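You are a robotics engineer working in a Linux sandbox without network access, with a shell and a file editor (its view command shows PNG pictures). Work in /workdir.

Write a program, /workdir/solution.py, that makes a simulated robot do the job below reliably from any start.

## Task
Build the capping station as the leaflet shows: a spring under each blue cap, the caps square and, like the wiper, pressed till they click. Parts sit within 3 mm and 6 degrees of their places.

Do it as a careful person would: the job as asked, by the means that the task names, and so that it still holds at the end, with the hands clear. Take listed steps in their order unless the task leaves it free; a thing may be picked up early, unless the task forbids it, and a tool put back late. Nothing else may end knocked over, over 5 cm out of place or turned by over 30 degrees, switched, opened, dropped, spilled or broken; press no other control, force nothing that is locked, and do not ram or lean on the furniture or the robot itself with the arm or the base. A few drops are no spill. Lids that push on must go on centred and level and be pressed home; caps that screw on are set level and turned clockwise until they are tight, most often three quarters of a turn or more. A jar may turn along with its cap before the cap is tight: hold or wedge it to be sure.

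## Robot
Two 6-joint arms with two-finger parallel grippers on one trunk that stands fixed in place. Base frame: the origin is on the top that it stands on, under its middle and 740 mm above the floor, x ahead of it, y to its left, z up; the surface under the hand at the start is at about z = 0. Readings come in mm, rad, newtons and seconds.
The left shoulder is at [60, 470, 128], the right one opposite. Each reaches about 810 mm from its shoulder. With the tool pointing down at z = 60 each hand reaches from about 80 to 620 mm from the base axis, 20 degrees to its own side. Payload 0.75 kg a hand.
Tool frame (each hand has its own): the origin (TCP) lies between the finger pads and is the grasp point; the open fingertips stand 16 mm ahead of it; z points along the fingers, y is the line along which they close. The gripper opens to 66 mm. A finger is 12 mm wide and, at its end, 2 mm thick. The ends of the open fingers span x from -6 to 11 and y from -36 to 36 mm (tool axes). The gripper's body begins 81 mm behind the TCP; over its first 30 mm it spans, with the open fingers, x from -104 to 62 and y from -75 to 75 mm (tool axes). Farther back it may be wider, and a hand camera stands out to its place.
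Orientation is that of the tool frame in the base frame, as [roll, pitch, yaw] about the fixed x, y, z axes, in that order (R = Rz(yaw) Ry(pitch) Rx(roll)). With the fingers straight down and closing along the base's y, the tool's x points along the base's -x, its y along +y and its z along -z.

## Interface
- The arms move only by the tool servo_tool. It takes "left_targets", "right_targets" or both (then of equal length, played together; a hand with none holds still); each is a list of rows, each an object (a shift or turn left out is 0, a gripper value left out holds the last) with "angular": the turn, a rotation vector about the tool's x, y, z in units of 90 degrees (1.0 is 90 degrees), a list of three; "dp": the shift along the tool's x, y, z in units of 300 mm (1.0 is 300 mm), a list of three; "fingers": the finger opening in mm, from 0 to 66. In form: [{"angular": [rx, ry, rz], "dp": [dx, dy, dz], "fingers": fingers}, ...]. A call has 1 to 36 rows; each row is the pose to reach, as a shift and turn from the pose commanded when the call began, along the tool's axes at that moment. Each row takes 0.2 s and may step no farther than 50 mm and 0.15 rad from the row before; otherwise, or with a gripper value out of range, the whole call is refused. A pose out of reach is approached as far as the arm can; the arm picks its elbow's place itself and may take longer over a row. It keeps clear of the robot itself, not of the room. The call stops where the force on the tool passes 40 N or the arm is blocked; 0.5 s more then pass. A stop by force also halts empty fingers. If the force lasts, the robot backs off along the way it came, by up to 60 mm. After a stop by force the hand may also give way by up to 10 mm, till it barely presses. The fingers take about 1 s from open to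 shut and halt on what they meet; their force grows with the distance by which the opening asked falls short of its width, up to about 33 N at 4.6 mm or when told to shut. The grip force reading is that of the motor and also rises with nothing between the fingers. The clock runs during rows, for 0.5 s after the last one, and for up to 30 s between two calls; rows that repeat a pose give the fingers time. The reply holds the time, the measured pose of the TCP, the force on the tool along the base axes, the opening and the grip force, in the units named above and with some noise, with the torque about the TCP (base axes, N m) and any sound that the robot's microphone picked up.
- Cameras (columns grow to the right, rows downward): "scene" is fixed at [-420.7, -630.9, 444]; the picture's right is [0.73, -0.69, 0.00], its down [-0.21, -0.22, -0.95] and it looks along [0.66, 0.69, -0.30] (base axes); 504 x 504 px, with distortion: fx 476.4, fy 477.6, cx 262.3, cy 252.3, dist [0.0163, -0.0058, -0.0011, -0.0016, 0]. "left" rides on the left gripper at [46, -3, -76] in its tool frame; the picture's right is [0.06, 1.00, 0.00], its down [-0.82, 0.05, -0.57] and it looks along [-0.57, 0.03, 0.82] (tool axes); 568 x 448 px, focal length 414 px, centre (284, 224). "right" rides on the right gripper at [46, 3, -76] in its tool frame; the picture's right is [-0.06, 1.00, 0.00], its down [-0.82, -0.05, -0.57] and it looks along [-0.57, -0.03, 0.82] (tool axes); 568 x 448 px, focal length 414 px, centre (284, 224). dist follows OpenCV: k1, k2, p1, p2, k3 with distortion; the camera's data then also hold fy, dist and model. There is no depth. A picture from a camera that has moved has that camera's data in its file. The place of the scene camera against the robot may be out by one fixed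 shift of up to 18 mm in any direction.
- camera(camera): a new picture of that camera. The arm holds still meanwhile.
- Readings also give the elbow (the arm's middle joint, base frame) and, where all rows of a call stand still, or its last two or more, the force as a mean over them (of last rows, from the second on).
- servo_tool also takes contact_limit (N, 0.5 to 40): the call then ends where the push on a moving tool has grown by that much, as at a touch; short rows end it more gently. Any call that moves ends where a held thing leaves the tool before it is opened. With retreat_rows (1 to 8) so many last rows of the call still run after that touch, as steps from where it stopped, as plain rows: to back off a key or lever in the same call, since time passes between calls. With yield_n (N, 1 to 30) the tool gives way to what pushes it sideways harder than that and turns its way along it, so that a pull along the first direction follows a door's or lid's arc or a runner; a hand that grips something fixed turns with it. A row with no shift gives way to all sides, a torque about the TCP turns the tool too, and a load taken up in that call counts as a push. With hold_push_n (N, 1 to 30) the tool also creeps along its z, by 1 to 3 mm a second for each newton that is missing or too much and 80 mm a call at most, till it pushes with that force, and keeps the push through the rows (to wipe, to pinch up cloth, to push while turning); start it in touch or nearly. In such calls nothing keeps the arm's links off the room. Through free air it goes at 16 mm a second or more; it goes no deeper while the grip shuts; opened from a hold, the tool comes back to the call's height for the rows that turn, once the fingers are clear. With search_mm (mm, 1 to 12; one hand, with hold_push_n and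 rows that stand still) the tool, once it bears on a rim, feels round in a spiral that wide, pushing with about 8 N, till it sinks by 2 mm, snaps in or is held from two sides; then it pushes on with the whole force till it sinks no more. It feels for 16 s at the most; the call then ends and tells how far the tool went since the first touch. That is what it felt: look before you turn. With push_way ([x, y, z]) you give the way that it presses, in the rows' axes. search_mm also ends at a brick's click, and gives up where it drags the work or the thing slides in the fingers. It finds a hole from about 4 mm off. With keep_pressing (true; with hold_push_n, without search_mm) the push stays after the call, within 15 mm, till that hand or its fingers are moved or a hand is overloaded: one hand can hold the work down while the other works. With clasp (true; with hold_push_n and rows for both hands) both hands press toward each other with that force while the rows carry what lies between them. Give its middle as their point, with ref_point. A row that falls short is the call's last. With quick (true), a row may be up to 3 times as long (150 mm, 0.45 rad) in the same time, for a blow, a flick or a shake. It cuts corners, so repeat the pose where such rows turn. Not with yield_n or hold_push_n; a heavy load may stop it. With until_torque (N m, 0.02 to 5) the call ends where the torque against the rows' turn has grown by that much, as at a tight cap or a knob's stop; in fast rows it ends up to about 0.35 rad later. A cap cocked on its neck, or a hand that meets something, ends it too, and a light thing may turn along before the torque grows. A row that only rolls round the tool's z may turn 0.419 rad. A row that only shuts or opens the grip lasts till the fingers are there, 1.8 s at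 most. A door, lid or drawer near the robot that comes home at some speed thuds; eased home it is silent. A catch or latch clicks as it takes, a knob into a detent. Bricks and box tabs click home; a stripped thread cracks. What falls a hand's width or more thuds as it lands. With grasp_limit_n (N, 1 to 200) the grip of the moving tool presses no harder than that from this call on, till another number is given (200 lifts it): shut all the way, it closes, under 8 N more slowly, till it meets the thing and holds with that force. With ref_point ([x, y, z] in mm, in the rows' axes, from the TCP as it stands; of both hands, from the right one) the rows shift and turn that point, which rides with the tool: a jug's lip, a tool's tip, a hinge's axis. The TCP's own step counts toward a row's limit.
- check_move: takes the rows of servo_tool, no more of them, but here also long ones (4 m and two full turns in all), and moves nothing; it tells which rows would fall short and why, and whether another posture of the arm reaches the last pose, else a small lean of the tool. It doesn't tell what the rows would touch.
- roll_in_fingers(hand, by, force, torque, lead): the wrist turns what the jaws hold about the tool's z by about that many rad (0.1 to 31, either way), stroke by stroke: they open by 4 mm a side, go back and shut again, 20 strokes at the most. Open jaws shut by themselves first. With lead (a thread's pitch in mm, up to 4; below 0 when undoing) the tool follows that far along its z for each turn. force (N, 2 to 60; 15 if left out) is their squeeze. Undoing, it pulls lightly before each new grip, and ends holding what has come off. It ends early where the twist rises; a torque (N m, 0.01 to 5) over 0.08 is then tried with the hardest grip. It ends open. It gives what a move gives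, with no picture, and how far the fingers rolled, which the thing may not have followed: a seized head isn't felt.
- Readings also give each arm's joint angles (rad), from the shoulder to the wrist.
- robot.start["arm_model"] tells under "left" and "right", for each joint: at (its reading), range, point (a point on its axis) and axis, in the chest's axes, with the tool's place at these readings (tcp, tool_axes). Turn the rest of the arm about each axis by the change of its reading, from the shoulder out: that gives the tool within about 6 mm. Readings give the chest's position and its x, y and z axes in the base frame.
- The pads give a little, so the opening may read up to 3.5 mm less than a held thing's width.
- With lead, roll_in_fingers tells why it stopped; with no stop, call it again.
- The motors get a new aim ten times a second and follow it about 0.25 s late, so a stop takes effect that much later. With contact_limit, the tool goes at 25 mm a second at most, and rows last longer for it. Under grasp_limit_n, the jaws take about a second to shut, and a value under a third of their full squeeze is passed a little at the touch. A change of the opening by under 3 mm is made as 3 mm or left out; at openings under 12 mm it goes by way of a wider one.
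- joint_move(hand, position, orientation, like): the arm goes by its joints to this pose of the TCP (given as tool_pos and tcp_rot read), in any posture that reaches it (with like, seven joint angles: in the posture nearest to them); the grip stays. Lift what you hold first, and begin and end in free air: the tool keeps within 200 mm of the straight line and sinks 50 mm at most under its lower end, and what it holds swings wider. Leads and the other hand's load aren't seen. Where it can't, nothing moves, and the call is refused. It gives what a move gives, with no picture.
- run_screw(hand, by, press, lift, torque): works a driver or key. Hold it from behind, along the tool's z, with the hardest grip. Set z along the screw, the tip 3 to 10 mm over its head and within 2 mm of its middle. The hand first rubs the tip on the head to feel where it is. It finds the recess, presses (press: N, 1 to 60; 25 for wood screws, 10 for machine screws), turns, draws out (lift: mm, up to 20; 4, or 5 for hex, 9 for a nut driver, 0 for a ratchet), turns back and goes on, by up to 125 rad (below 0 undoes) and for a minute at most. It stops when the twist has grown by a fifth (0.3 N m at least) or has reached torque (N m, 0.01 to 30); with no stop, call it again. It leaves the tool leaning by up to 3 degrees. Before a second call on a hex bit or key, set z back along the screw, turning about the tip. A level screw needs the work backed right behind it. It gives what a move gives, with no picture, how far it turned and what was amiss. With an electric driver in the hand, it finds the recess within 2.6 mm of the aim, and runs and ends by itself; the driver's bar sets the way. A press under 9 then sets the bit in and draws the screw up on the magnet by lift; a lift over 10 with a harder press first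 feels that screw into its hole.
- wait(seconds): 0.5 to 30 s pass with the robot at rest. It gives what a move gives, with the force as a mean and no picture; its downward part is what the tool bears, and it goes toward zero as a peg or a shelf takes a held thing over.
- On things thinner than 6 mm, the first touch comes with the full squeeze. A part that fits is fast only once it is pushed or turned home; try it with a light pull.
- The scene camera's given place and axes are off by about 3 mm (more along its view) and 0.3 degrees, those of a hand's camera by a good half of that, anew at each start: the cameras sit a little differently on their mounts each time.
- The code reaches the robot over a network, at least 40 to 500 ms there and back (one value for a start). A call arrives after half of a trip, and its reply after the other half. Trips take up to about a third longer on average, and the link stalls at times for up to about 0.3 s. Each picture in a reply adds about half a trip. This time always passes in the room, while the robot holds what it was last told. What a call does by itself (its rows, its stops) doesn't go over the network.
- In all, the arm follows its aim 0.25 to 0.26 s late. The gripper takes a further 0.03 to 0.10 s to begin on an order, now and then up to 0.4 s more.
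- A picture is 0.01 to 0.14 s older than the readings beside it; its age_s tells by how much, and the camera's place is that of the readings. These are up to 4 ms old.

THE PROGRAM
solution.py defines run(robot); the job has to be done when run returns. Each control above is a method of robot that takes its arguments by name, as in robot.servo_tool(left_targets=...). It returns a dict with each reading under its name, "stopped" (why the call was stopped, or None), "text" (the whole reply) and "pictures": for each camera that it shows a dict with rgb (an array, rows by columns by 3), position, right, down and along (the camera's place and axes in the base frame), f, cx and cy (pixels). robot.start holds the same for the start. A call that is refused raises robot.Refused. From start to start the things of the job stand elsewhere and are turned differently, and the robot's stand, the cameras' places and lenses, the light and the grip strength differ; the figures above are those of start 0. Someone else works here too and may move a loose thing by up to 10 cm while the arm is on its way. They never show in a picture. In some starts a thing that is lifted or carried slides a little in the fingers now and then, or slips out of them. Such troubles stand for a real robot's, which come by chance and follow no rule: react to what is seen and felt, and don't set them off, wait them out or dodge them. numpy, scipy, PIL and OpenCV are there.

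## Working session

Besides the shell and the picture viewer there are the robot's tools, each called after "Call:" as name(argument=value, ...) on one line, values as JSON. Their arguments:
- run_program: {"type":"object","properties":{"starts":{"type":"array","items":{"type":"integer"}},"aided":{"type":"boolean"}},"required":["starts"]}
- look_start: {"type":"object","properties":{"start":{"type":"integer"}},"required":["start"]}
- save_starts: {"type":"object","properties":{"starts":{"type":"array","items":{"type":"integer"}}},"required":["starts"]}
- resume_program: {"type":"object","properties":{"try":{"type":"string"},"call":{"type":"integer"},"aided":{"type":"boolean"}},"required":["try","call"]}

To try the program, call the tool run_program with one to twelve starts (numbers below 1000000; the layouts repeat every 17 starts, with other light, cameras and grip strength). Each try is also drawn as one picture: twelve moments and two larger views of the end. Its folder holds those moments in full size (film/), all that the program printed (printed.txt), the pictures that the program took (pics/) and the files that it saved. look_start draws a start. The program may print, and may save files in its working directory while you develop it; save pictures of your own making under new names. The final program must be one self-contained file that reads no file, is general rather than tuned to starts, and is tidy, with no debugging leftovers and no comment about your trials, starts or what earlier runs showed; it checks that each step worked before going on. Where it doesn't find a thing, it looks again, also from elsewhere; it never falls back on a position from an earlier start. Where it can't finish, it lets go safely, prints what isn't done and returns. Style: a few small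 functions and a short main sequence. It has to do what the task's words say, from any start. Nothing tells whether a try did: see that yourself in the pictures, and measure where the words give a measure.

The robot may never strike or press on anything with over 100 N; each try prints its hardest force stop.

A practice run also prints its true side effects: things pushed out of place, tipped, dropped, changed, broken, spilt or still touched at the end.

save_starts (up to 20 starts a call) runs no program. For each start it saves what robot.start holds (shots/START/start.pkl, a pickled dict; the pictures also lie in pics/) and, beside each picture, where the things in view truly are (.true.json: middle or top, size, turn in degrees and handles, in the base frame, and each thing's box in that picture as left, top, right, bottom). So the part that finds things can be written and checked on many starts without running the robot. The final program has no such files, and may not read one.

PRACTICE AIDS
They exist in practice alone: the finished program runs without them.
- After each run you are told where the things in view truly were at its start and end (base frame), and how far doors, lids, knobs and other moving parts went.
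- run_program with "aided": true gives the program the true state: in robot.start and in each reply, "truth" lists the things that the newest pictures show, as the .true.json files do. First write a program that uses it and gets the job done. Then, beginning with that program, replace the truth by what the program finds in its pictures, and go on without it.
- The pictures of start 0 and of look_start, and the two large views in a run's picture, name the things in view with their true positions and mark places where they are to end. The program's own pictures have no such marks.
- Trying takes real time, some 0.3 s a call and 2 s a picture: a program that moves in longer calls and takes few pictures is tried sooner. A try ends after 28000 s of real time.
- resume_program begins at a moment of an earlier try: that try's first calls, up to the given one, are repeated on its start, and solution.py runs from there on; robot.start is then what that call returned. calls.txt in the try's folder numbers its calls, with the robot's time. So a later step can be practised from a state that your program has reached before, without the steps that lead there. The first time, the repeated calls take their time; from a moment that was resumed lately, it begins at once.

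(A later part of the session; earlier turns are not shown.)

```bash
cd /workdir && cat src/j_handling.py src/k_build.py
```

```text
# ---------------------------------------------------------------- taking parts and putting them down

PINCH = np.array([3.3, 0, 12.0])  # where the fingers bear on a part, in the tool frame
FINGERTIP = np.array([(8.5, 0, 17.3), (-2, 0, 17.3), (11, 0, 5), (-6, 0, 5)])
RELEASE = 7                       # by how much the fingers open to let go
CARRY = 45                        # the height at which a load clears all loose parts
LEANS = 33, -45                   # tilts of a grasp from which the hand can stand up what lies on its side
# Ways to fit the fingers into a tight place: aside, higher, and less widely opened.
NUDGES = list(itertools.product((0, 3, -3), (0, 2.5), (18, 11, 6)))
AXES = dict(x=0, y=1, z=2)
Grasp = collections.namedtuple("Grasp", "cost arm part grip width opening")
Rest = collections.namedtuple("Rest", "cost tool")


def pinching(point, heading, tilt, slope=0.0):
    """The tool pose that pinches this point, tilted about the line along which the fingers close, which may slope."""
    return pose(point, (0, 0, heading)) @ about_x(slope) @ about_y(tilt) @ DOWN @ pose(-PINCH)


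def above(tool, height):
    """The tool pose, raised if need be till the fingertips are at this height."""
    return shift(z=max(0, height - apply(tool, FINGERTIP)[:, 2].min())) @ tool


def at_pinch(move):
    """The twist about the pinch that makes a move in the tool frame."""
    return twist(pose(-PINCH) @ move @ pose(PINCH))


def slid(grip, move):
    """A grip changed by a twist about the pinch."""
    return pose(PINCH) @ untwist(move) @ pose(-PINCH) @ grip


def strain(arm, *tools):
    """How awkward the poses are for the arm: infinite where one is out of reach."""
    joints = np.array([arm.solve(tool) for tool in tools])
    if not reachable(joints):
        return np.inf
    room = np.minimum(joints - JOINT_LOW, JOINT_HIGH - joints).min(0)
    return 10 * np.maximum(0.25 - room, 0).sum() + 2 * max(1.1 - joints[0, 2], 0) + 0.1 * abs(joints[0, 5])


def cheapest(options, count=1):
    return sorted((option for option in options if option.cost < np.inf), key=lambda option: option.cost)[:count]


class Hands(Cell):
    """Picks, carries and sets down."""

    def __init__(self, robot):
        super().__init__(robot)
        self.strays = []  # spots beside parts that have been inspected once
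        self.taken = []   # tool poses of the grasps tried so far, so that one that fails is not chosen for ever

    def gap(self, arm, tools, openings, part):
        """The least clearance of the hand at these poses."""
        least = np.inf
        for tool, opening in itertools.product(tools, openings):
            if least > 0:
                least = min(least, self.room.clearance(arm, arm.solve(tool), opening, but=part))
        return least

    def grasps(self, arm, part, tilts):
        """The ways in which the hand can take the part as it lies."""
        kind, tried, floor = part.kind, [], apply(part.pose, part.shape.corners)[:, 2].min()
        for turn, (axis, width), sign, tilt in itertools.product(kind.turns, kind.widths.items(), (1, -1), tilts):
            dx, dy, dz = sign * (part.pose @ turn)[:3, AXES[axis]]
            middle = apply(part.pose, part.shape.middle if axis == "z" else (0, 0, kind.height))
            lowest = above(pinching(middle, np.arctan2(-dx, dy), deg(tilt), np.arcsin(dz.clip(-1, 1))), floor + 1.5)
            if abs(dz) > 0.6 or any(abs(lowest - other).max() < 0.02 for other in tried):
                continue
            tried.append(lowest)
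            repeats = sum((abs(twist(inv(lowest) @ other)) < (5, 5, 5, 0.2, 0.2, 0.3)).all() for other in self.taken)
            cost = strain(arm, lowest, lowest @ shift(z=-45), shift(z=CARRY) @ lowest)
            cost += abs(tilt) / 15 + 12 * abs(dz) + 2 * repeats
            for aside, higher, spare in NUDGES if cost < np.inf else ():
                tool = shift(z=higher) @ lowest @ shift(aside)
                gap = self.gap(arm, [tool @ shift(z=-back) for back in (0, 15, 45)], [width + spare], part)
                if gap < -12:
                    break
                if gap > 0.8 and width + spare <= 66:
                    cost += abs(aside) + higher + (18 - spare) / 4 + 2 / gap
                    yield Grasp(cost, arm, part, inv(tool) @ part.pose, width, width + spare)
                    break

    def placing(self, grasp, tool):
        """What it costs to come down to this pose, let go and leave upward."""
        way = [shift(z=up) @ tool for up in (1.5, 12, CARRY)]
        cost = strain(grasp.arm, *way)
        if cost < np.inf:
            gap = self.gap(grasp.arm, way, [grasp.width, grasp.width + RELEASE], grasp.part)
            cost += 3 / gap if gap > 0.5 else np.inf
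        return Rest(cost, tool)

    def see(self, arm, part):
        """Looks at a part that should lie under the hand, notes its pose, and makes sure of its surroundings."""
        view, up = arm.look(), abs(part.pose[2, :3])
        found, match = locate(part.shape, [part.pose], [view], 25, np.r_[3 - 2.3 * up, 0.005 + 0.1 * up],
                              self.room.near(part.middle, 100, but=part))
        print("    see", part.kind.name, round(match, 2), twist(inv(part.pose) @ found) * (1, 1, 1, 57, 57, 57))
        gone = match < 0.45 or norm((found - part.pose)[:3, 3]) > 10
        if not gone:
            part.pose = found
        strays = [hint for hint in hints(view, self.room, COLOURS) if part.distance(hint.spot)[0] < 30 + hint.size / 2
                  and all(norm(hint.spot - spot) > 12 for spot in self.strays)]
        if gone or strays:
            print("    strays", strays)
            for other in self.room.parts[:]:
                if other is part or any(hint.colour is other.kind.colour and other.distance(hint.spot)[0] < hint.size
                                        for hint in strays):
                    self.room.parts.remove(other)
            self.lost_at = part.middle
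            for hint in strays:
                self.strays.append(hint.spot)
                self.inspect(hint)
            raise Trouble(f"the {part.kind.name} or something beside it has moved")

    def pick(self, grasp):
        arm, part = grasp.arm, grasp.part
        back = shift(z=apply(grasp.grip, part.shape.corners)[:, 2].min() - FINGERTIP[0, 2] - 6)
        tool = part.pose @ inv(grasp.grip)
        self.taken.append(tool)
        self.move(arm, arm.solve(tool @ shift(z=-20) @ back), grasp.opening)
        for attempt in range(3):
            self.see(arm, part)
            tool = part.pose @ inv(grasp.grip)
            if attempt and norm((tool @ back - arm.now)[:3, 3]) < 2.2:
                break
            arm.settle(tool @ back, tool, PINCH, 1.0)
        arm.reach(tool, PINCH)
        arm.held, part.grip = grasp, grasp.grip
        arm.fingers(0, part.kind.squeeze)
        miss = at_pinch(inv(arm.now) @ tool)
        part.grip = slid(grasp.grip, miss * (1, 0, 1, 0, 1, part.kind.round))
        print("    at grasp", miss * (1, 1, 1, 57, 57, 57), "opening", arm.opening)
        if not -(7 if part.kind is PAD else 3.5) < arm.opening - grasp.width < 2:
            self.let_go(arm)
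            self.forget(part)
            raise Trouble(f"the fingers missed the {part.kind.name}")
        arm.rise(CARRY)

    def regard(self, view):
        """Notes how the held part sits in the fingers. Tells whether that is about as it was."""
        part, others = view.arm.held.part, [self.room.plate]
        part.pose = view.tool @ part.grip
        if part.kind.colour is STEEL:  # from so near, one coil passes for the next
            return True

        def unmoved(place):
            change = at_pinch(inv(view.tool) @ place @ inv(part.grip))
            return norm(change[:3]) < 2.5 and norm(change[3:]) < 0.07

        shape = part.squeezed(view.opening)
        spread = np.r_[0.8 + 0.4 * abs(part.grip[2, :3]), 0.02 + 0.03 * abs(part.grip[1, :3])]
        slides = [view.tool @ slid(part.grip, (0, 0, drop, 0, swing, 0))
                  for drop in range(-8, 9, 2) for swing in np.arange(-0.5, 0.51, 0.05)]
        fits = [fit(shape, guess, [view], spread, (5, 3), others)
                for guess in [part.pose] + search(shape, slides, view, 32, others, 6)]
        found, _ = max(fits, key=lambda fitted: match_of(fitted) + 0.08 * unmoved(fitted[0]))
        print("    in hand", round(_, 2), at_pinch(inv(view.tool) @ found @ inv(part.grip)) * (1, 1, 1, 57, 57, 57), round(fits[0][1], 2), view.opening)
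        steady, part.pose, part.grip = unmoved(found), found, inv(view.tool) @ found
        return steady

    def hover(self, arm, options, height):
        """Takes the held part over the cheapest place that suits its grip. Gives the view there, and the place."""
        for _ in range(3):
            rests = cheapest(options(arm.held, arm.held.part.grip))
            if not rests:
                break
            self.move(arm, arm.solve(shift(z=height) @ rests[0].tool))
            view = arm.look()
            if self.regard(view):
                return view, rests[0].tool
        raise Trouble(f"the {arm.held.part.kind.name} cannot be put down as it is held")

    def let_go(self, arm):
        grasp = arm.held
        arm.relax()
        grasp.part.pose, arm.held = arm.now @ grasp.part.grip, None
        arm.fingers(min(max(grasp.width, arm.opening) + RELEASE, 66))
        arm.rise(42)

    def free_spots(self, part):
        """Places on the table with room for the part and the fingers, those best for both arms first."""
        spots = np.array([(x, y, 5.0) for x in range(60, 460, 15) for y in range(-330, 331, 15)])
        gaps = np.min([thing.distance(spots) for thing in self.room.things(but=part)], axis=0)
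        spare = gaps - norm(part.shape.size) / 2
        far = np.max([norm(spots - arm.shoulder, axis=1) for arm in self.arms], axis=0)
        costs = np.maximum(far - 520, 0) / 25 + np.maximum(45 - spare, 0) / 8
        chosen = []
        for k in np.argsort(costs):
            if spare[k] > 12 and len(chosen) < 8 and all(norm(spots[k] - spot) > 40 for _, spot in chosen):
                chosen.append((costs[k], spots[k]))
        return chosen

    def rests(self, grasp, grip, spots):
        """The ways to put the part down on a free spot, first those in which it is nearest to upright."""
        found, shape = [], grasp.part.shape
        for axis, sign in itertools.product(range(3), (1, -1)):
            ux, uy, uz = sign * grip[:3, axis]
            tilt, toppled = np.arctan2(ux, -uz), grasp.part.kind.quarter_turns(axis, sign)
            if abs(uy) > 0.5 or abs(tilt) > deg(65):
                continue
            for (cost, spot), heading, ease in itertools.product(spots, np.arange(12) * np.pi / 6, (0, 8, 16)):
                tool = pinching(spot, heading, tilt - np.sign(tilt) * deg(ease))
                tool = pose((spot - apply(tool @ grip, shape.middle)) * (1, 1, 0)) @ tool
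                tool = above(shift(z=-apply(tool @ grip, shape.corners)[:, 2].min()) @ tool, 0.5)
                drop = apply(tool @ grip, shape.corners)[:, 2].min()
                found.append(Rest(cost + 30 * toppled + ease / 6 + drop + strain(grasp.arm, tool), tool))
        for cost, tool in cheapest(found, None):
            cost += self.placing(grasp, tool).cost
            if cost < np.inf:
                yield Rest(cost, tool)

    def can_stand_up(self, part, place):
        """Whether the part, laid down so, is upright or leaves the hand room to stand it up."""
        part.pose = rested(part.shape, place)
        return part.kind.upright(part.pose[2, 2]) or any(
            part.kind.upright(-grasp.grip[2, 2]) for arm in self.arms for grasp in self.grasps(arm, part, LEANS))

    def put_down(self, arm, tool):
        """Lowers the held part to this pose, or till it touches, and lets go."""
        with contextlib.suppress(Trouble):
            arm.glide(shift(z=-1) @ tool, 2, contact_limit=8)
        self.let_go(arm)

    def set_aside(self, arm):
        """Puts the held part down where it is easier to take, and has it looked at afresh."""
        part = arm.held.part

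        def options(grasp, grip):
            return [Rest(cost + 10 * (not self.can_stand_up(part, tool @ grip)), tool)
                    for cost, tool in itertools.islice(self.rests(grasp, grip, self.free_spots(part)), 24)]

        self.put_down(arm, self.hover(arm, options, CARRY)[1])
        self.forget(part)

    def plan_relay(self, parts):
        """The best grasp by which to take one of the parts to a better place."""
        plans = []
        for part in parts:
            spots = self.free_spots(part)
            for arm, tilt in itertools.product(self.arms, (0, -15, 15, -30, *LEANS)):
                plans += [grasp._replace(cost=grasp.cost + rest.cost)
                          for grasp in cheapest(self.grasps(arm, part, [tilt]), 4)
                          for rest in itertools.islice(self.rests(grasp, grasp.grip, spots), 4)]
        return next(iter(cheapest(plans)), None)

    def recover(self, arm):
        """Frees the hand after a mishap."""
        with contextlib.suppress(Trouble):
            arm.relax()
            if arm.held:
                arm.fingers(0, arm.held.part.kind.squeeze)
        if arm.held and arm.opening < 4:
            arm.held.part.pose = arm.now @ arm.held.part.grip
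            self.forget(arm.held.part)
            arm.held = None
        if arm.now[2, 3] < 110:
            arm.rise(35)
        if arm.held:
            self.set_aside(arm)

    def withdraw(self, arm):
        """Lets go of anything that the hand holds, and raises the arm clear."""
        with contextlib.suppress(Trouble):
            self.recover(arm)
        with contextlib.suppress(Trouble):
            if arm.held:
                self.put_down(arm, shift(z=-apply(arm.now, arm.held.part.outline())[:, 2].min()) @ arm.now)
            self.move(arm, READY, 66)


# ---------------------------------------------------------------- building the station

class Builder(Hands):
    """Fits the parts to the station."""

    def __init__(self, robot):
        super().__init__(robot)
        self.to_do = list(STEPS)

    def needed(self, kind):
        return sum(step[0] is kind for step in self.to_do)

    def get_ready(self):
        views = self.survey()
        for kind in KINDS:
            self.look_for(kind, self.needed(kind) or 1, views)
        return True

    def find_missing(self):
        for kind in KINDS:
            if not self.look_for(kind, self.needed(kind), self.views_round(self.lost_at)):
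                raise Stuck(f"a {kind.name} was not found")

    def seatings(self, grasp, grip, seat):
        """The ways in which the part, held so, can go on its seat."""
        return [self.placing(grasp, self.room.plate.pose @ seat @ turn @ inv(grip)) for turn in grasp.part.kind.turns]

    def plan_seating(self, parts, seat):
        """The best grasp that takes one of the parts straight to the seat."""
        for tilts in ((0,), (-15, 15)):
            for plan in cheapest(grasp._replace(cost=grasp.cost + rest.cost)
                                 for part in parts if part.pose[2, 2] > 0.9 for arm in self.arms
                                 for grasp in cheapest(self.grasps(arm, part, tilts), 4)
                                 for rest in self.seatings(grasp, grasp.grip, seat)):
                return plan
        return None

    def seat_in(self, view, part, seat):
        """The pose that the held part is to take, as this view shows the station."""
        station = self.room.plate
        found, match = fit(station.shape, station.pose, [view], (0.6, 0.6, 0.5, 0.002, 0.002, 0.003), (5, 3), [part])
        print("    station", round(match, 2), twist(inv(station.pose) @ found) * (1, 1, 1, 57, 57, 57))
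        goal = (found if match > 0.4 else station.pose) @ seat
        turn = yaw_of(inv(goal) @ part.pose)
        return goal @ about_z(turn if part.kind.round else np.pi * round(turn / np.pi))

    def lower(self, arm, tool):
        """Lowers the held part onto its seat, stirring where it catches. Gives by how much the tool stays too high."""
        point, kind = arm.held.part.grip[:3, 3], arm.held.part.kind

        def height():
            return apply(arm.now - tool, point)[2]

        arm.settle(shift(z=kind.depth + 2.5) @ tool, tool, point, 0.55)
        for target in (*np.arange(kind.depth - 3.5, 1, -4.5), -0.5 if kind.clicks else -3):
            arm.glide(shift(z=target) @ tool, 1.2)
            print("    down", round(target, 1), apply(inv(tool @ arm.held.part.grip) @ arm.now, point), arm.push, arm.clicked)
            for radius in (2.5, 4.5):
                if height() > 2.5 and (arm.push > 3.5 or height() > target + 3.5) and not arm.clicked:
                    arm.stir(radius)
                    print("    stir", radius, apply(inv(tool @ arm.held.part.grip) @ arm.now, point), arm.push, arm.clicked)
            if arm.clicked or arm.push > 3.5 and height() > min(target + 3, 8):
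                break
        return height()

    def press_home(self, arm):
        """Presses the held part straight down, harder and harder, till it clicks; if it won't, from higher up."""
        grasp = arm.held
        for force in (14, 20, 28, None, 16, 24, 30):
            if arm.clicked:
                return
            with contextlib.suppress(Trouble):
                if force:
                    arm.press(grasp.part.grip[:3, 3], force)
                else:
                    arm.relax()
                    arm.fingers(grasp.width + 4)
                    arm.rise(3)
                    arm.fingers(0)
            print("    press", force, arm.now[:3, 3], arm.push, arm.clicked)
        if not arm.clicked:
            print(f"The {grasp.part.kind.name} was pressed down, but no click was heard.")

    def insert(self, arm, seat):
        """Takes the held part to its seat, puts it in and lets go. Gives its intended pose."""
        part, kind = arm.held.part, arm.held.part.kind
        for _ in range(4):
            view, _ = self.hover(arm, functools.partial(self.seatings, seat=seat), kind.depth + 18)
            goal, height, arm.clicked = self.seat_in(view, part, seat), np.inf, False
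            with contextlib.suppress(Trouble):
                height = self.lower(arm, goal @ inv(part.grip))
            if arm.clicked or height < 2.5 + kind.clicks and self.regard(arm.look()):
                if kind.clicks:
                    self.press_home(arm)
                self.let_go(arm)
                return goal
            arm.rise(kind.depth + 18)
        raise Trouble(f"the {kind.name} would not go on its seat")

    def seated(self, arm, part):
        """Looks, from several sides if need be, whether the part sits at its pose."""
        arm.fingers(66)
        spread = 0.9, 0.9, 2, 0.04, 0.04, 0.1
        for view in itertools.chain([arm.look()], self.close_views(part.middle, part.shape.size.max())):
            found, match = fit(part.shape, part.pose, [view], spread, (10, 6, 3), [self.room.plate])
            off = twist(inv(part.pose) @ found)
            print("    check", round(match, 2), off * (1, 1, 1, 57, 57, 57))
            if match > 0.55 and (abs(off) < (2, 2, 2.8, 0.08, 0.08, 1 if part.kind.round else 0.08)).all():
                return True
        return False

    def in_the_way(self):
        """The loose parts that stand on the bare plate."""
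        return [part for part in self.room.parts if len(self.to_do) == len(STEPS) and part.kind is not GEAR
                and apply(part.pose, part.shape.corners)[:, 2].min() > 3]

    def advance(self):
        """Takes the next part to its seat, or else a part to a better place. Tells whether one is now built in."""
        self.find_missing()
        kind, seat = self.to_do[0]
        parts = [part for part in self.room.parts if part.kind is kind]
        direct = None if self.in_the_way() else self.plan_seating(parts, seat)
        grasp = direct or self.plan_relay(self.in_the_way()) or self.plan_relay(parts)
        if not grasp:
            for part in parts:
                self.forget(part)
            raise Trouble(f"there is no way to take the {kind.name}")
        arm, part = grasp.arm, grasp.part
        print("    plan", part.kind.name, bool(direct), arm.hand, part.pose[:3, 3], grasp.width, grasp.opening, round(grasp.cost, 1), round(np.degrees(np.arccos(-(part.pose @ inv(grasp.grip))[2, 2].clip(-1, 1)))))
        self.pick(grasp)
        if not direct:
            self.set_aside(arm)
            return False
        part.pose = self.insert(arm, seat)
        if not (self.seated(arm, part) or arm.clicked):
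            self.forget(part)
            raise Trouble(f"the {kind.name} does not sit in its place")
        self.room.parts.remove(part)
        self.room.plate = joined(self.room.plate, part)
        self.to_do.pop(0)
        return True

    def persist(self, step):
        """Repeats a step till it tells of success, and frees the hands after each mishap."""
        mishap = None
        for _ in range(14):
            try:
                for arm in self.arms if mishap else ():
                    self.recover(arm)
                mishap = None
                if step():
                    return
            except (Trouble, ValueError) as trouble:  # the latter where a picture shows too little to work on
                print("Trying again:", trouble)
                mishap = trouble
                self.mishaps += 1
        raise Stuck(mishap or "too many tries")


def run(robot):
    builder = Builder(robot)
    try:
        builder.persist(builder.get_ready)
        while builder.to_do:
            builder.persist(builder.advance)
        print("The capping station is built.")
    except Stuck as reason:
        print(f"Not finished: {reason}. Still to be fitted:", ", ".join(kind.name for kind, _ in builder.to_do))
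    for arm in builder.arms:
        builder.withdraw(arm)
```

```bash
cd /workdir && export OMP_NUM_THREADS=1 OPENBLAS_NUM_THREADS=1; cat tmp/src_v9/f_calib.py; sed -n '/def sight_plate/,/def looks/p' tmp/src_v9/i_station0.py; python tmp/t74.py 028_start316 028_start310 027_start4
```

```text
# ---------------------------------------------------------------- calibration on the plate

def fit_mount(arm, views):
    """Finds how the camera sits on its mount from where the fingers appear."""
    fingers = Shape([box((1, 1), 0, 1, edges="", solid=False)])
    fingers.points, fingers.ways = fingers.sample(
        [line for f in finger_outlines(arm.opening)
         for line in ((0.5 * (f[0] + f[1]), f[1]), (f[1], f[2]), (f[2], 0.5 * (f[2] + f[3])))])
    shifts = []
    for view in views:
        free, view.free = view.free, np.ones_like(view.free)
        found, _ = fit(fingers, view.tool, [view], (1.5, 1.2, 1.8, 0.003, 0.003, 0.003), (24, 12, 6, 3))
        shifts.append(twist(inv(found) @ view.tool))
        view.free = free
    arm.given_mount = arm.mount = untwist(np.median(shifts, axis=0)) @ arm.mount


def find_plate(view):
    """The plate's pose and the share of its edges that match, from a view that may be degrees off."""
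    red, blue, light, _ = view.colours
    best = None, 0.0
    for outline in blobs(view.free & (blue - red > -0.12) & (light > -1.7) & (light < 0.5), 9000)[:2]:
        place, width, length = footprint(view.ground(outline, 5))
        if not (100 < width < 190 and 170 < length < 340):
            continue
        for turn, dx, dy in itertools.product((0, np.pi), (-7, 7), {-9, 9, (length - 255) / 2, (255 - length) / 2}):
            found = fit(PLATE, place @ pose((dx, dy, 0), (0, 0, turn)), [view], (12, 12, 15, 0.07, 0.07, 0.07), (24, 12, 6, 3))
            best = max(best, found, key=lambda f: f[1])
            if best[1] > 0.72:
                return best
    return best


class Calibration:
    """Finds the plate's pose and the arms' errors that explain all sightings of the plate."""

    SPREAD = np.array([(0.02, 0.01, 0.008, 0.06, 0.03, 0.05),     # joint offsets
                       (0.5, 0.7, 0.7, 0.003, 0.003, 0.003),      # camera mount
                       (5.0, 3.0, 1.5, 0.003, 0.005, 0.002)])     # base
    NOISE = np.array([0.4, 0.4, 0.4, 0.003, 0.003, 0.003])

    def __init__(self, arms):
        self.arms, self.sightings, self.values, self.plate = arms, [], None, None

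    def add(self, view, plate):
        if self.values is None:
            self.values = np.r_[plate[0, 3], plate[1, 3], 100 * yaw_of(plate), np.zeros(2 * self.SPREAD.size)]
        self.sightings.append((view.arm, view.joints, inv(plate) @ view.camera))

    def misses(self, values):
        self.plate = pose((values[0], values[1], 0), (0, 0, values[2] / 100))
        for arm, (offsets, mount, base) in zip(self.arms, values[3:].reshape(2, 3, 6) * self.SPREAD):
            arm.offsets, arm.mount = offsets, arm.given_mount @ untwist(mount)
            arm.base = pose(arm.shoulder) @ untwist(base) @ pose(-arm.shoulder)
        return np.concatenate([values[3:]] + [twist(camera @ inv(arm.tool(joints) @ arm.mount) @ self.plate) / self.NOISE
                                              for arm, joints, camera in self.sightings])

    def solve(self):
        self.values = least_squares(self.misses, self.values, loss="soft_l1", f_scale=2, max_nfev=25, ftol=1e-4).x
        self.misses(self.values)
    def sight_plate(self, views):
        """Adds the views that show enough of the plate to the calibration."""
        for view in views:
            guess, _ = locate(PLATE, [self.calibration.plate], [view], 30, (4, 4, 4, 0.02, 0.02, 0.02))
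            found, match = fit(PLATE, guess, [view], (9, 9, 9, 0.05, 0.05, 0.05), (6, 3))
            if match > 0.6 and len(visible_edges(view, PLATE, found, ())[0]) > 250:
                self.calibration.add(view, found)
                self.calibration.solve()
        self.room.plate = Thing(PLATE, self.calibration.plate)

    def first_look(self, arm):
        """Sweeps the table till the plate is seen, and calibrates the arm roughly on it."""
        for extra_swing in (0, 14, -8):
            views = list(self.sweep(arm, extra_swing))
            arm.tint = np.median(np.vstack([view.table_tint() for view in views]), axis=0) - TABLE_COLOUR
            fit_mount(arm, views)
            sightings = [(view, *find_plate(view)) for view in views]
            for view, place, match in sightings:
                if match > 0.6:
                    self.calibration.add(view, place)
            if any(match > 0.6 for _, _, match in sightings):
                self.calibration.solve()
                self.sight_plate([view for view, _, match in sightings if match <= 0.6])
                return views
        raise Stuck("the base plate was not found")

    def looks(self, arm, poses):
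   add 13 left [271.77  60.44   0.88  -2.2    0.13   0.98] 0.83 -> [272.84  75.96   1.86] 1.0 [0.1]
   add 17 left [278.19  60.96   7.58  -2.    -0.87   1.06] 0.85 -> [272.95  74.51   2.23] 2.0 [0.2]
   add 11 left [266.18  85.04  -3.09   1.64   0.97   1.21] 0.85 -> [272.95  74.51   2.23] 2.0 [0.2]
   add 15 left [274.48  93.57  -0.39   1.95   0.94   2.03] 0.85 -> [274.81  60.04  -5.78] 1.9 [7.2 2.3]
   add 28 right [264.1   87.9    8.46   3.59   3.09  -3.51] 0.81 -> [281.1   63.74  -4.53] 1.9 [7.2 2.3 0.1]
   add 41 left [296.21  88.03  -6.97   1.71  -2.87  -4.42] 0.73 -> [281.09  63.74  -4.54] 1.9 [7.2 2.3 0.1]
   add 53 right [277.33  64.5   -0.7   -0.2    0.61  -2.67] 0.81 -> [284.41  63.89  -3.49] 1.9 [7.3 2.2 1.  1.8]
   add 55 right [284.83  63.5   -0.01  -0.25   0.3   -2.09] 0.74 -> [284.87  64.01  -3.39] 1.9 [7.3 2.2 1.3 1.1 1.2]
   add 58 right [285.2   64.36  -0.55  -0.18   0.22  -1.77] 0.82 -> [285.27  64.3   -3.3 ] 1.9 [7.3 2.2 1.1 1.1 1.1 1.1]
   add 61 right [285.24  64.62   0.28   0.18   0.11  -1.83] 0.84 -> [285.51  64.26  -3.24] 1.9 [7.3 2.2 1.2 1.1 1.1 1.3 0.6]
   add 63 right [285.46  63.84   0.09  -0.06   0.06  -1.7 ] 0.83 -> [285.56  64.2   -3.22] 1.9 [7.3 2.2 1.5 1.2 1.  1.3 0.5 0.7]
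028_start316 [2, 6] dropped [11, 13, 41] not sighted [35, 37, 39, 44, 46, 48, 50] prior 1.9 miss 7.3 change [26.71 23.89  0.1   0.07] 7s
   add 13 left [264.58  30.71  -3.13  -0.39   2.72   3.15] 0.84 -> [284.8   34.65   6.23] 0.8 [0.1]
   add 17 left [275.27  28.07   1.28  -0.44   1.58   3.08] 0.85 -> [293.13  36.85   9.61] 1.1 [4.  4.6]
   add 11 left [302.7   26.24  -2.34   0.16  -1.04   5.67] 0.87 -> [290.28  32.3    7.16] 1.1 [0.1]
   add 15 left [310.08  40.55   4.16  -1.05   0.06   3.94] 0.77 -> [290.28  32.3    7.16] 1.1 [0.1]
   add 28 right [272.61  47.7    9.5    3.26  -0.45  -0.17] 0.84 -> [273.98  25.82   1.11] 1.5 [0.2 0.2]
   add 32 right [267.2   25.85   4.23   1.21   1.13   0.79] 0.94 -> [269.9   21.39  -0.43] 1.8 [0.2 3.2 2.1]
   add 35 left [282.79  27.12  -1.62   0.53  -1.94  -0.52] 0.88 -> [259.87  22.35   1.88] 3.2 [1.2 3.5 2.2 1.7]
   add 37 left [253.35  22.39  -0.18  -0.58   1.03   1.  ] 0.85 -> [264.09  23.14   0.95] 2.4 [1.2 3.3 2.1 0.6]
   add 39 left [266.48  23.71  -0.     0.34  -1.06   0.81] 0.86 -> [263.26  22.77   1.12] 2.5 [1.  3.4 2.1 1.  3.1]
   add 41 left [262.64  20.49  -0.74  -0.26   0.06   0.73] 0.83 -> [262.92  22.7    1.18] 2.6 [1.  3.4 2.1 1.  3.9 1.7]
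   add 44 left [266.8   24.13  -1.93   1.47  -1.49   0.6 ] 0.85 -> [262.92  22.7    1.18] 2.6 [1.  3.4 2.1 1.  3.9 1.7]
   add 46 left [266.12  21.44   0.11   0.05  -1.17   0.94] 0.86 -> [261.31  22.32   1.5 ] 2.7 [1.4 3.5 2.1 4.5 3.6 1.8 5.3]
   add 48 left [261.44  20.89  -0.45  -0.62  -0.09   1.01] 0.85 -> [260.47  22.58   1.67] 2.8 [1.8 3.5 2.2 5.6 3.8 1.6 4.2 2.4]
   add 50 left [260.07  22.48  -0.45   0.26   0.32   1.14] 0.87 -> [260.75  22.46   1.62] 2.8 [1.7 3.5 2.2 5.1 4.1 1.4 4.8 2.9 1.2]
   add 53 right [258.67  24.99  -0.48  -0.7    0.03   0.67] 0.8 -> [260.85  24.54   1.65] 2.8 [1.7 1.3 4.3 5.1 4.2 1.4 4.8 2.8 1.2 1.5]
   add 55 right [259.75  24.42  -0.32  -0.41  -0.07   0.84] 0.76 -> [260.64  24.73   1.61] 2.8 [1.7 1.5 5.1 5.1 4.2 1.4 4.8 2.8 1.2 0.9 1.8]
   add 57 right [260.37  25.22  -0.14  -0.17  -0.22   0.93] 0.85 -> [260.37  24.69   1.57] 2.8 [1.7 1.5 5.3 5.1 4.2 1.4 4.8 2.8 1.2 0.8 1.5 0.7]
   add 59 right [261.13  24.44  -0.85  -0.2    0.29   0.85] 0.82 -> [260.66  25.04   1.61] 2.8 [1.6 1.2 5.4 5.1 4.2 1.4 4.8 2.8 1.2 0.7 1.4 1.4 1.8]
   add 61 right [260.84  26.45  -0.     0.26  -0.15   0.72] 0.81 -> [260.6   25.5    1.58] 2.8 [1.6 0.7 7.  5.1 4.2 1.4 4.8 2.8 1.2 0.7 1.6 1.3 1.7 1.7]
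   add 63 right [261.16  26.31  -0.19   0.28  -0.07   0.89] 0.8 -> [260.73  25.6    1.6 ] 2.8 [1.6 0.9 7.4 5.1 4.2 1.4 4.8 2.8 1.2 0.9 1.9 1.1 1.7 1.4 1.2]
   add 65 right [260.81  25.64  -0.35  -0.03   0.07   0.81] 0.82 -> [260.69  25.63   1.59] 2.8 [1.6 0.8 7.6 5.1 4.2 1.4 4.8 2.8 1.2 0.9 1.8 1.2 1.6 1.3 1.2 0.7]
   add 67 right [260.88  25.72   0.15  -0.07   0.05   0.88] 0.86 -> [260.57  25.64   1.57] 2.8 [1.6 0.7 7.7 5.1 4.2 1.4 4.8 2.8 1.2 0.8 1.8 1.2 1.6 1.3 1.2 0.7 0.4]
028_start310 [7, 10] dropped [11, 13, 15, 35, 44] not sighted [] prior 2.8 miss 7.7 change [4.52 4.15 0.04 0.08] 11s
   add 13 left [264.46  33.76  -3.37   0.08   2.67   3.35] 0.82 -> [284.39  34.32   6.58] 0.7 [0.1]
   add 17 left [275.64  28.84   0.68  -0.37   1.56   3.14] 0.85 -> [292.47  35.61   9.46] 1.0 [4. 3.]
   add 11 left [303.73  23.67  -1.47  -0.05  -1.48   5.46] 0.84 -> [292.48  35.51   9.46] 1.0 [4.  2.8]
   add 15 left [309.98  41.87   4.66  -1.21   0.22   4.89] 0.78 -> [292.46  35.62   9.46] 1.0 [4. 3.]
   add 40 right [276.14  49.08  -0.16   2.82  -0.88   0.02] 0.89 -> [268.25  24.46   4.74] 2.3 [3.8 2.8 0.4]
   add 42 right [271.31  36.39   1.01   0.41  -0.4    2.65] 0.81 -> [257.85  26.23   2.25] 3.4 [3.7 3.9 1.1 1.2]
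   add 46 right [254.56  21.75  -1.35  -0.57   0.91   1.44] 0.94 -> [257.83  26.27   2.25] 3.4 [3.6 4.1 1.1 1.2]
   add 49 left [257.13  20.71  -0.17  -0.36  -0.15   1.74] 0.86 -> [257.38  24.34   2.35] 3.4 [7.5 2.6 1.1 1.2 5.2]
   add 51 left [250.15  23.38  -0.32  -0.87   1.34   1.26] 0.86 -> [257.41  24.29   2.34] 3.4 [7.6 2.6 1.1 1.2 5. ]
   add 53 left [253.04  22.66  -1.03  -0.46  -0.35   1.57] 0.84 -> [259.46  24.97   1.82] 2.9 [3.4 1.1 1.2 5.4 3. ]
   add 55 left [258.13  25.23  -0.38  -0.01   0.38   1.31] 0.79 -> [259.96  24.93   1.72] 2.9 [3.  1.1 1.2 5.7 4.  1.1]
   add 58 left [263.61  24.24  -2.43   1.11  -1.38   0.99] 0.83 -> [259.72  25.05   1.75] 2.8 [4.8 1.1 1.2 4.5 3.  1.1 6.9]
   add 60 left [259.2   25.47   0.17   0.18  -0.08   1.1 ] 0.86 -> [259.98  25.18   1.68] 2.8 [5.1 1.1 1.2 5.3 2.8 1.3 7.5 0.5]
   add 62 left [259.43  24.59  -0.32  -0.43   0.32   0.98] 0.8 -> [272.63  25.6   -1.08] 2.2 [1.1 1.3 1.  0.4 0.6 1.3 0.9 1.1]
   add 64 left [272.7   25.44  -0.34   0.02   0.23  -0.57] 0.88 -> [272.95  25.49  -1.14] 2.2 [1.1 1.3 1.1 0.5 0.6 1.4 0.8 1.  1. ]
   add 67 right [273.98  28.16   1.59   0.01   0.17  -0.71] 0.82 -> [273.76  26.38  -1.02] 1.9 [1.8 1.9 1.1 0.5 0.6 1.3 0.8 1.  1.  2.8]
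   add 69 right [275.7   30.03   2.33  -0.16  -0.03  -0.54] 0.77 -> [273.61  26.7   -1.09] 3.5 [2.7 2.2 1.1 0.5 0.6 1.3 0.8 1.  1.  0.8 5.2]
   add 71 right [270.71  22.99  -0.12   0.17   0.11  -0.57] 0.82 -> [273.1   25.66  -1.17] 4.7 [2.2 1.8 1.1 0.5 0.6 1.3 0.8 1.  1.  1.6 6.7 2.5]
   add 73 right [274.99  25.28  -0.65   0.25   0.4   -0.64] 0.86 -> [273.38  25.75  -1.14] 4.7 [1.7 2.2 1.1 0.5 0.6 1.3 0.8 1.  1.  1.4 6.5 2.7 1.6]
   add 75 right [273.    23.95   0.16   0.42   0.09  -0.66] 0.83 -> [273.16  25.29  -1.16] 5.2 [2.3 2.3 1.1 0.5 0.6 1.4 0.8 1.  1.  1.6 5.9 2.8 1.4 2.5]
   add 77 right [274.28  26.29   0.22   0.34   0.24  -0.75] 0.84 -> [273.36  25.47  -1.13] 5.6 [2.  2.6 1.1 0.5 0.6 1.3 0.8 1.  1.  1.  4.9 2.8 1.5 3.1 1.6]
   add 79 right [273.33  25.93  -0.21   0.05   0.35  -0.61] 0.91 -> [273.48  25.51  -1.11] 5.5 [1.8 2.7 1.1 0.5 0.6 1.3 0.8 1.  1.  1.  4.8 3.  1.5 3.  1.8 1.4]
   add 81 right [274.58  27.39   0.83   0.08   0.    -0.76] 0.86 -> [273.3   25.61  -1.15] 6.4 [1.7 2.7 1.1 0.5 0.6 1.3 0.8 1.  1.  1.1 3.5 2.6 1.6 3.2 1.4 1.6 3.9]
027_start4 [7, 10] dropped [11, 13, 15, 17, 46, 51] not sighted [83] prior 6.4 miss 3.9 change [1.3  0.67 4.17 4.42] 14s
```

```bash
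cd /workdir && cat src/d_vision.py src/e_arm0.py src/e_arm1.py
```

```text
# ---------------------------------------------------------------- fitting shapes to pictures

FOCUS, CENTRE, PICTURE = 414.1, np.array([283.5, 223.5]), np.array([568, 448])
BORDER = 60
TABLE_COLOUR = np.array([0.175, -0.25])  # log(red / green) and log(blue / green) under white light
# A finger's outline in the tool frame, less half the opening: outer edge, tip, inner edge.
FINGER = np.array([(23.8, 29.5, -55.5), (8.41, 0.55, 17.28), (-1.67, 0.24, 16.52), (-34.3, 8.5, -82.7)])


def project(points):
    return points[..., :2] / np.maximum(points[..., 2:], 1.0) * FOCUS + CENTRE


def finger_outlines(opening):
    return [(FINGER + (0, opening / 2, 0)) * (1, side, 1) for side in (1, -1)]


def derived(method):
    """A property that is kept for the last few views only, to save memory."""
    return property(functools.lru_cache(4)(method))


class View:
    """A picture from a hand's camera, with the joint readings at which it was taken."""

    def __init__(self, arm, rgb):
        self.arm, self.rgb, self.joints, self.opening = arm, rgb, arm.joints, arm.opening
        fingers = np.zeros(rgb.shape[:2], np.uint8)
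        for outline in finger_outlines(self.opening):
            cv2.fillPoly(fingers, [project(apply(inv(arm.mount), outline)).round().astype(np.int32)], 1)
        self.free = cv2.dilate(fingers, np.ones((9, 9))) == 0

    @property
    def tool(self):
        return self.arm.tool(self.joints)

    @property
    def camera(self):
        return self.tool @ self.arm.mount

    @derived
    def image(self):
        return cv2.GaussianBlur(np.sqrt(self.rgb.astype(np.float32) + 8), (0, 0), 0.7)

    @derived
    def strengths(self):
        """The strength of edges at each pixel, for eight directions of their normal, with a wide border."""
        gx, gy = (cv2.Sobel(self.image, -1, *axis, scale=1 / 8) for axis in ((1, 0), (0, 1)))
        slopes = np.array([norm(gx * np.cos(a) + gy * np.sin(a), axis=2) for a in np.arange(8) * np.pi / 8], np.float32)
        strengths = slopes / (slopes + 0.6) * slopes / (slopes.max(0) + 1e-6)
        maps = [np.where(self.free, cv2.dilate(s, np.ones((2, 2))), 0.25) for s in strengths]
        return np.pad(maps, ((0, 0), (BORDER, BORDER), (BORDER, BORDER)), constant_values=0.25).astype(np.float16)

    @property
    def logs(self):
        return np.log(cv2.GaussianBlur(self.rgb.astype(np.float32), (0, 0), 1.0) + 6).transpose(2, 0, 1)

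    def table_tint(self):
        r, g, b = self.logs
        tan = self.free & (r - b > 0.28) & (r - b < 0.8) & (r > g) & (g > 3.5)
        return np.c_[(r - g)[tan], (b - g)[tan]][::50]

    @derived
    def colours(self):
        """Redness and blueness (0 for grey), lightness (0 for the table's), and where the table shows."""
        r, g, b = self.logs
        red, blue = r - g - self.arm.tint[0], b - g - self.arm.tint[1]
        table = self.free & (np.hypot(red - TABLE_COLOUR[0], blue - TABLE_COLOUR[1]) < 0.13)
        return red, blue, g - (np.percentile(g[table], 70) if table.sum() > 500 else 4.8), table

    def pixels(self, points):
        return project(apply(inv(self.camera), points))

    def shows(self, pixels):
        inside = ((pixels > 4) & (pixels < PICTURE - 5)).all(1)
        column, row = np.where(inside[:, None], pixels, 0).round().astype(int).T
        return inside & self.free[row, column]

    def ground(self, pixels, height=0.0):
        """Where the rays of these pixels meet a level plane."""
        camera, pixels = self.camera, np.reshape(pixels, (-1, 2))
        rays = np.c_[(pixels - CENTRE) / FOCUS, np.ones(len(pixels))] @ camera[:3, :3].T
        return camera[:3, 3] + rays * (height - camera[2, 3]) / np.minimum(rays[:, 2:], -0.05)


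def visible_edges(view, shape, place, others):
    """The shape's edge points that show in the view, their pixels and the edges' normals there."""
    camera = view.camera
    seen = inv(camera) @ place
    eye = inv(seen)[:3, 3]
    points, ways = shape.edges(eye)
    local = apply(seen, points)
    pixels = project(local)
    run = project(apply(seen, points + 0.1 * ways)) - pixels
    length = norm(run, axis=1)
    keep = (local[:, 2] > 20) & view.shows(pixels) & (length * local[:, 2] > 0.025 * FOCUS)
    keep[keep] = ~shape.hides(points[keep], eye, -0.25)
    for other in others:
        keep[keep] = ~other.hides(apply(place, points[keep]), camera[:3, 3], 0.7)
    return points[keep], pixels[keep], run[keep, ::-1] * (1, -1) / length[keep, None]


def edge_peaks(image, pixels, normals, reach):
    """Offsets and strengths (0 to 1) of the picture's edges along each normal."""
    offsets = np.arange(-reach - 1, reach + 1.01, 0.5)
    profile = 0
    for aside in (-1.5, 0, 1.5):
        grid = (pixels + aside * normals[:, ::-1] * (1, -1))[:, None] + offsets[:, None] * normals[:, None]
        profile = profile + cv2.remap(image, grid.astype(np.float32), None, cv2.INTER_LINEAR,
                                      borderMode=cv2.BORDER_REPLICATE).reshape(len(pixels), len(offsets), -1)
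    slope = norm(profile[:, 4:] - profile[:, :-4], axis=2) / 6
    before, here, after = slope[:, :-2], slope[:, 1:-1], slope[:, 2:]
    peak = (here >= before) & (here > after) & (here > 0.15)
    finer = 0.25 * (before - after) / np.minimum(before - 2 * here + after, -1e-6)
    return offsets[3:-3] + finer.clip(-0.5, 0.5), np.where(peak, here / (here + 0.6), 0)


def edge_terms(seen, points, pixels, normals, offsets, strengths, blur):
    """For each edge point: its slope against the pose, its miss in pixels, and its weight."""
    local = apply(seen, points)
    misses = offsets - ((project(local) - pixels) * normals).sum(1, keepdims=True)
    weights = strengths * np.exp(-0.5 * (misses / blur) ** 2)
    best = np.arange(len(points)), weights.argmax(1)
    pull = np.c_[normals, -(normals * local[:, :2]).sum(1) / local[:, 2]] * FOCUS / local[:, 2:] @ seen[:3, :3]
    return np.c_[pull, np.cross(points, pull)], misses[best], weights[best]


def fit(shape, guess, views, spread, reaches=(12, 6, 3), others=()):
    """Moves a shape onto its edges in the views. Gives its pose and the share of edges that match.

    The spread tells how far the guess may be off: six numbers, as a twist in the shape's frame.
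    """
    place, prior = guess, np.diag(1 / np.square(spread))
    for reach in reaches:
        found = []
        for view in views:
            points, pixels, normals = visible_edges(view, shape, place, others)
            if len(points) >= 8:
                found.append((inv(view.camera), points, pixels, normals,
                              *edge_peaks(view.image, pixels, normals, reach)))
        if not found:
            return place, 0.0
        for blur in np.geomspace(reach / 2, max(reach / 6, 0.7), 5):
            terms = [edge_terms(into @ place, *rest, blur) for into, *rest in found]
            slopes, misses, weights = (np.concatenate(t) for t in zip(*terms))
            weighted = slopes.T * weights / (1 + blur ** 2)
            step = np.linalg.solve(weighted @ slopes + prior, weighted @ misses - prior @ twist(inv(guess) @ place))
            place = place @ untwist(step)
    return place, np.mean((abs(misses) < 1) & (weights > 0))


def match_of(fitted):
    return fitted[1]


def search(shape, guesses, view, reach, others=(), count=3):
    """Slides each guess over the table by up to so many pixels. Gives those that meet the most edges."""
    results = []
    for guess in guesses:
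        points, pixels, normals = visible_edges(view, shape, guess, others)
        if len(points) < 15:
            continue
        total = np.zeros((2 * reach + 1, 2 * reach + 1), np.float32)
        bins = np.round(np.arctan2(normals[:, 1], normals[:, 0]) * 8 / np.pi).astype(int) % 8
        for k, (column, row) in zip(bins, np.ceil(pixels).astype(int) + BORDER - reach):
            total += view.strengths[k, row:row + len(total), column:column + len(total)]
        row, column = np.unravel_index(total.argmax(), total.shape)
        middle = apply(guess, points.mean(0))
        moved = view.ground(view.pixels(middle) + (column - reach, row - reach), middle[2])[0]
        results.append(((total.max() - 0.25 * len(points)) / len(points) ** 0.75, pose(moved - middle) @ guess))
    return [place for _, place in sorted(results, key=lambda r: -r[0])[:count]]


def locate(shape, guesses, views, reach, spread, others=()):
    """The best fit that a search in any of the views leads to, and its share of matching edges."""
    best = guesses[0], 0.0
    for _ in range(1 + (shape.size[1] > 3 * shape.size[0])):  # a long shape fits nearly as well when slid along itself
        best = max([best] + [fit(shape, guess, views, spread, (5, 3), others)
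                             for view in views for guess in search(shape, guesses, view, reach, others)],
                   key=match_of)
        guesses = [best[0] @ shift(y=y) for y in range(-60, 61, 12)]
    return best


def blobs(mask, smallest, joined=5):
    """The outlines of the mask's patches, largest first."""
    mask = cv2.morphologyEx(mask.astype(np.uint8), cv2.MORPH_OPEN, np.ones((2, 2)))
    mask = cv2.morphologyEx(mask, cv2.MORPH_CLOSE, cv2.getStructuringElement(cv2.MORPH_ELLIPSE, (joined, joined)))
    outlines = cv2.findContours(mask, cv2.RETR_EXTERNAL, cv2.CHAIN_APPROX_NONE)[0]
    return [o[:, 0] for o in sorted(outlines, key=cv2.contourArea, reverse=True) if cv2.contourArea(o) >= smallest]


def footprint(points):
    """Pose (x along the short side), width and length of the least rectangle round the points."""
    middle, (a, b), angle = cv2.minAreaRect(points[:, :2].astype(np.float32))
    return pose((*middle, 0), (0, 0, deg(angle + 90 * (a > b)))), min(a, b), max(a, b)


# ---------------------------------------------------------------- the arms

UPPER_ARM, ELBOW_SET, FOREARM, HAND = 300.0, 59.5, 300.0, 199.8
JOINT_LOW = np.array([-3.0, -1.7, 0.42, -2.0, 0.2, -2.97])
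JOINT_HIGH = np.array([3.0, 1.15, 3.0, 2.0, 2.14, 2.97])


def reading(reply, hand):
    return pose(reply[hand + "_tool_pos"], Rotation.from_euler("xyz", reply[hand + "_tcp_rot"]).as_rotvec())


class Kinematics:
    """An arm's geometry, with the errors of its base, its joint readings and its camera's mount."""

    def __init__(self, start, hand):
        self.hand, self.side = hand, 1 if hand == "left" else -1
        self.shoulder = np.array([60.0, 470.0 * self.side, 128.0])
        self.base, self.offsets = np.eye(4), np.zeros(6)
        camera = start["pictures"][hand]
        axes = Rotation.from_matrix(np.transpose([camera[k] for k in ("right", "down", "along")]))
        self.given_mount = self.mount = inv(reading(start, hand)) @ pose(camera["position"], axes.as_rotvec())

    def elbow(self, q):
        return pose(self.shoulder, (0, 0, q[0])) @ about_y(q[1]) @ pose((ELBOW_SET, 0, UPPER_ARM), (0, q[2], 0))

    def forward(self, q):
        return self.elbow(q) @ pose((0, 0, FOREARM), (0, 0, q[3])) @ about_y(q[4]) @ pose((0, 0, HAND), (0, 0, q[5]))

    def backward(self, tool):
        wrist = tool[:3, 3] - HAND * tool[:3, 2] - self.shoulder
        swing, out, far = np.arctan2(wrist[1], wrist[0]), np.hypot(*wrist[:2]), norm(wrist)
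        link = np.hypot(UPPER_ARM, ELBOW_SET)
        upper = np.arctan2(out, wrist[2]) - np.arccos(min(1, (link ** 2 + far ** 2 - FOREARM ** 2) / (2 * link * far)))
        fore = np.arctan2(out - link * np.sin(upper), wrist[2] - link * np.cos(upper))
        lift = upper - np.arctan2(ELBOW_SET, UPPER_ARM)
        r = about_y(-fore) @ about_z(-swing) @ tool
        return np.array([swing, lift, fore - lift, np.arctan2(r[1, 2], r[0, 2]),
                         np.arccos(r[2, 2].clip(-1, 1)), np.arctan2(r[2, 1], -r[2, 0])])

    def tool(self, joints):
        return self.base @ self.forward(joints + self.offsets)

    def solve(self, tool):
        return self.backward(inv(self.base) @ tool) - self.offsets


SAG = np.array([0, -18, -11.5, 0, 2.5, 0]) / 1000  # by how much each joint's aim has to lead to bear the arm's weight
SLACK = np.array([4.5, 12.5, 8, 3, 3, 5]) / 1000   # how far each joint trails its aim, by friction
STIFFNESS = 260e3                                  # of the shoulder and the elbow, N mm / rad
TO_MM = np.array([1, 1, 1, 100, 100, 100])         # weighs a twist's turn against its shift


class Arm(Kinematics):
    """An arm in motion. Its joints come to rest near their goal if they are given the right aim."""

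    def __init__(self, robot, hand):
        super().__init__(robot.start, hand)
        self.robot, self.held, self.clicked, self.tint, self.sag = robot, None, False, np.zeros(2), SAG
        self.read(robot.start)
        self.aim = self.goal = self.joints
        self.adrift = True  # whether the aim may differ from the pose that the robot holds as commanded

    def read(self, reply):
        self.joints = self.backward(reading(reply, self.hand))
        self.opening, self.push = reply[self.hand + "_opening"], reply[self.hand + "_wrist_force"][2]
        self.posture = reply[self.hand + "_joint angles"]
        self.clicked |= "snap" in str(reply.get("heard"))

    def anchor(self):
        """Makes the aim the commanded pose again, after a move that was cut short."""
        if self.adrift:
            tool = self.forward(self.aim)
            with contextlib.suppress(self.robot.Refused):
                self.read(self.robot.joint_move(hand=self.hand, position=list(tool[:3, 3]), like=self.posture,
                                                orientation=list(Rotation.from_matrix(tool[:3, :3]).as_euler("xyz"))))
                self.adrift = False

    @property
    def now(self):
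        return self.tool(self.joints)

    def look(self):
        return View(self, self.robot.camera(camera=self.hand)["pictures"][self.hand]["rgb"])

    def send(self, aims, fingers=None, **options):
        """Gives the joints these aims, one a row."""
        for first in range(0, len(aims), 36):
            batch, base = aims[first:first + 36], inv(self.forward(self.aim))
            steps = [twist(base @ self.forward(aim)) for aim in batch]
            rows = [dict(dp=list(s[:3] / 300), angular=list(s[3:] / (np.pi / 2))) for s in steps]
            if fingers is not None:
                rows[0]["fingers"] = float(fingers)
            try:
                reply = self.robot.servo_tool(**{self.hand + "_targets": rows}, **options)
            except self.robot.Refused as refusal:
                raise Trouble(f"a move was refused: {refusal}") from refusal
            self.read(reply)
            if reply["stopped"] or "out of reach" in reply["text"]:
                there = inv(self.forward(self.joints))
                nearest = min([self.aim, *batch], key=lambda aim: norm(twist(there @ self.forward(aim)) * TO_MM))
                self.aim = self.joints if "now the measured" in reply["text"] else nearest
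                self.goal, self.adrift = self.joints, True
                raise Trouble((reply["stopped"] or "a pose was out of reach").split(";")[0])
            self.aim = batch[-1]
            if self.held and self.opening < 4:
                raise Trouble(f"the {self.held.part.kind.name} is not between the fingers")

    def aim_for(self, joints, way=0):
        """The aim that takes the joints to these positions if they get there turning this way (1 or -1)."""
        return joints + self.sag + way * SLACK

    def rows(self, start, end, pace):
        """Joint positions from start to end, at most about pace mm apart and gentle at both ends."""
        a, b = self.forward(start), self.forward(end)
        turn = abs(end - start)[[0, 3, 5]].sum() + abs((end - start)[[1, 2, 4]].sum())
        count = int(1.6 * max(norm(a[:3, 3] - b[:3, 3]) * (1 + 0.1 * abs(end[0] - start[0])) / pace, turn / 0.13)) + 2
        return [start + (end - start) * (1 - np.cos(np.pi * i / count)) / 2 for i in range(1, count + 1)]

    def follow(self, path, fingers=None, pace=40):
        """Goes through free air along these joint positions."""
        self.anchor()
        way = np.clip((path[-1] - ([self.joints] + path)[-2]) / 0.002, -1, 1)
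        stops = [self.aim, *map(self.aim_for, path[:-1]), self.aim_for(path[-1], way)]
        self.send([row for a, b in zip(stops, stops[1:]) for row in self.rows(a, b, pace)], fingers)
        self.goal = path[-1]
        self.anchor()

    def glide(self, tool, pace, **options):
        """Goes on along a straight line, slowing down. Joints that have to turn round take up their slack first."""
        start, goal = self.tool(self.goal), self.solve(tool)
        move, way = twist(inv(start) @ tool), np.clip((goal - self.goal) / 0.003, -1, 1)
        shares = np.sin(np.linspace(0, np.pi / 2, int(max(norm(move[:3]) / pace, norm(move[3:]) / 0.02)) + 3))
        aims = [self.aim_for(self.solve(start @ untwist(move * share)), way) for share in shares]
        self.send(self.rows(self.aim, aims[0], 4 * pace)[1:] + aims[1:], **options)
        self.goal = goal

    def settle(self, tool, onward, point, tolerance):
        """Brings a point of the tool to rest exactly, with the slack taken up for going on to a second pose."""
        self.goal = self.solve(tool)
        way = np.where(self.solve(onward) - self.goal < -0.002, -1, 1)
        for attempt in range(5):
            aim, back = self.aim_for(self.goal, way), self.aim_for(self.goal, -way) - way * (0.4 * SLACK + 0.003)
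            self.send(self.rows(self.aim, back, 10) + list(np.linspace(back, aim, 5)))
            miss = apply(self.now, point) - apply(tool, point)
            print("    settle", miss, (self.joints - self.goal) * 1000, (self.sag - SAG) * 1000)
            if norm(miss * (1, 1, 0.3)) < tolerance * (1 + 0.15 * attempt):
                return
            self.sag = (self.sag + 0.4 * (self.goal - self.joints)).clip(SAG - 0.008, SAG + 0.008)

    def reach(self, tool, point):
        """Glides to a pose close by, makes up for a point of the tool ending too high or too low, and relaxes."""
        self.glide(tool, 1.8, contact_limit=15)
        for tolerance in (2, 2.5, 3, np.inf):
            blocked = self.push > 3.5
            self.relax()
            miss = apply(self.now - tool, point)[2]
            if abs(miss) < tolerance or blocked and miss > 0:
                break
            self.glide(shift(z=-0.7 * miss) @ self.now, 1)

    def stir(self, radius):
        """Circles the fingertips about their place with the wrist, widening out and closing in again."""
        self.send([self.aim + radius / HAND * np.sin(angle / 6) * np.array([0, 0, 0, np.cos(angle), np.sin(angle), 0])
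                   for angle in np.linspace(0, 6 * np.pi, 25)[1:]])

    def press(self, point, force):
        """Bears straight down on what a point of the tool rests on, and eases off: sounds are heard only in a call."""
        spot = self.joints + self.offsets
        levers = np.array([apply(self.forward(spot) - self.forward(spot + 1e-4 * axis), point)[2] / 1e-4
                           for axis in np.eye(6)])
        aim = self.aim_for(self.joints, np.clip(levers / 200, -1, 1)) + levers * force / STIFFNESS
        self.send([*np.linspace(self.aim, aim, 5)[1:], aim, aim, *np.linspace(aim, self.aim_for(self.joints), 4)])

    def relax(self):
        """Stops pushing on anything. A little of the joints' slack stays taken up, or they might slip back."""
        way = np.clip((self.aim - self.aim_for(self.joints)) / SLACK, -1, 1)
        self.send(self.rows(self.aim, self.aim_for(self.joints, 0.3 * way), 5))
        self.goal = self.joints

    def rise(self, height):
        self.glide(shift(z=height) @ self.tool(self.goal), 3.5)

    def fingers(self, opening, squeeze=200):
        self.send([self.aim], opening, grasp_limit_n=squeeze)
```

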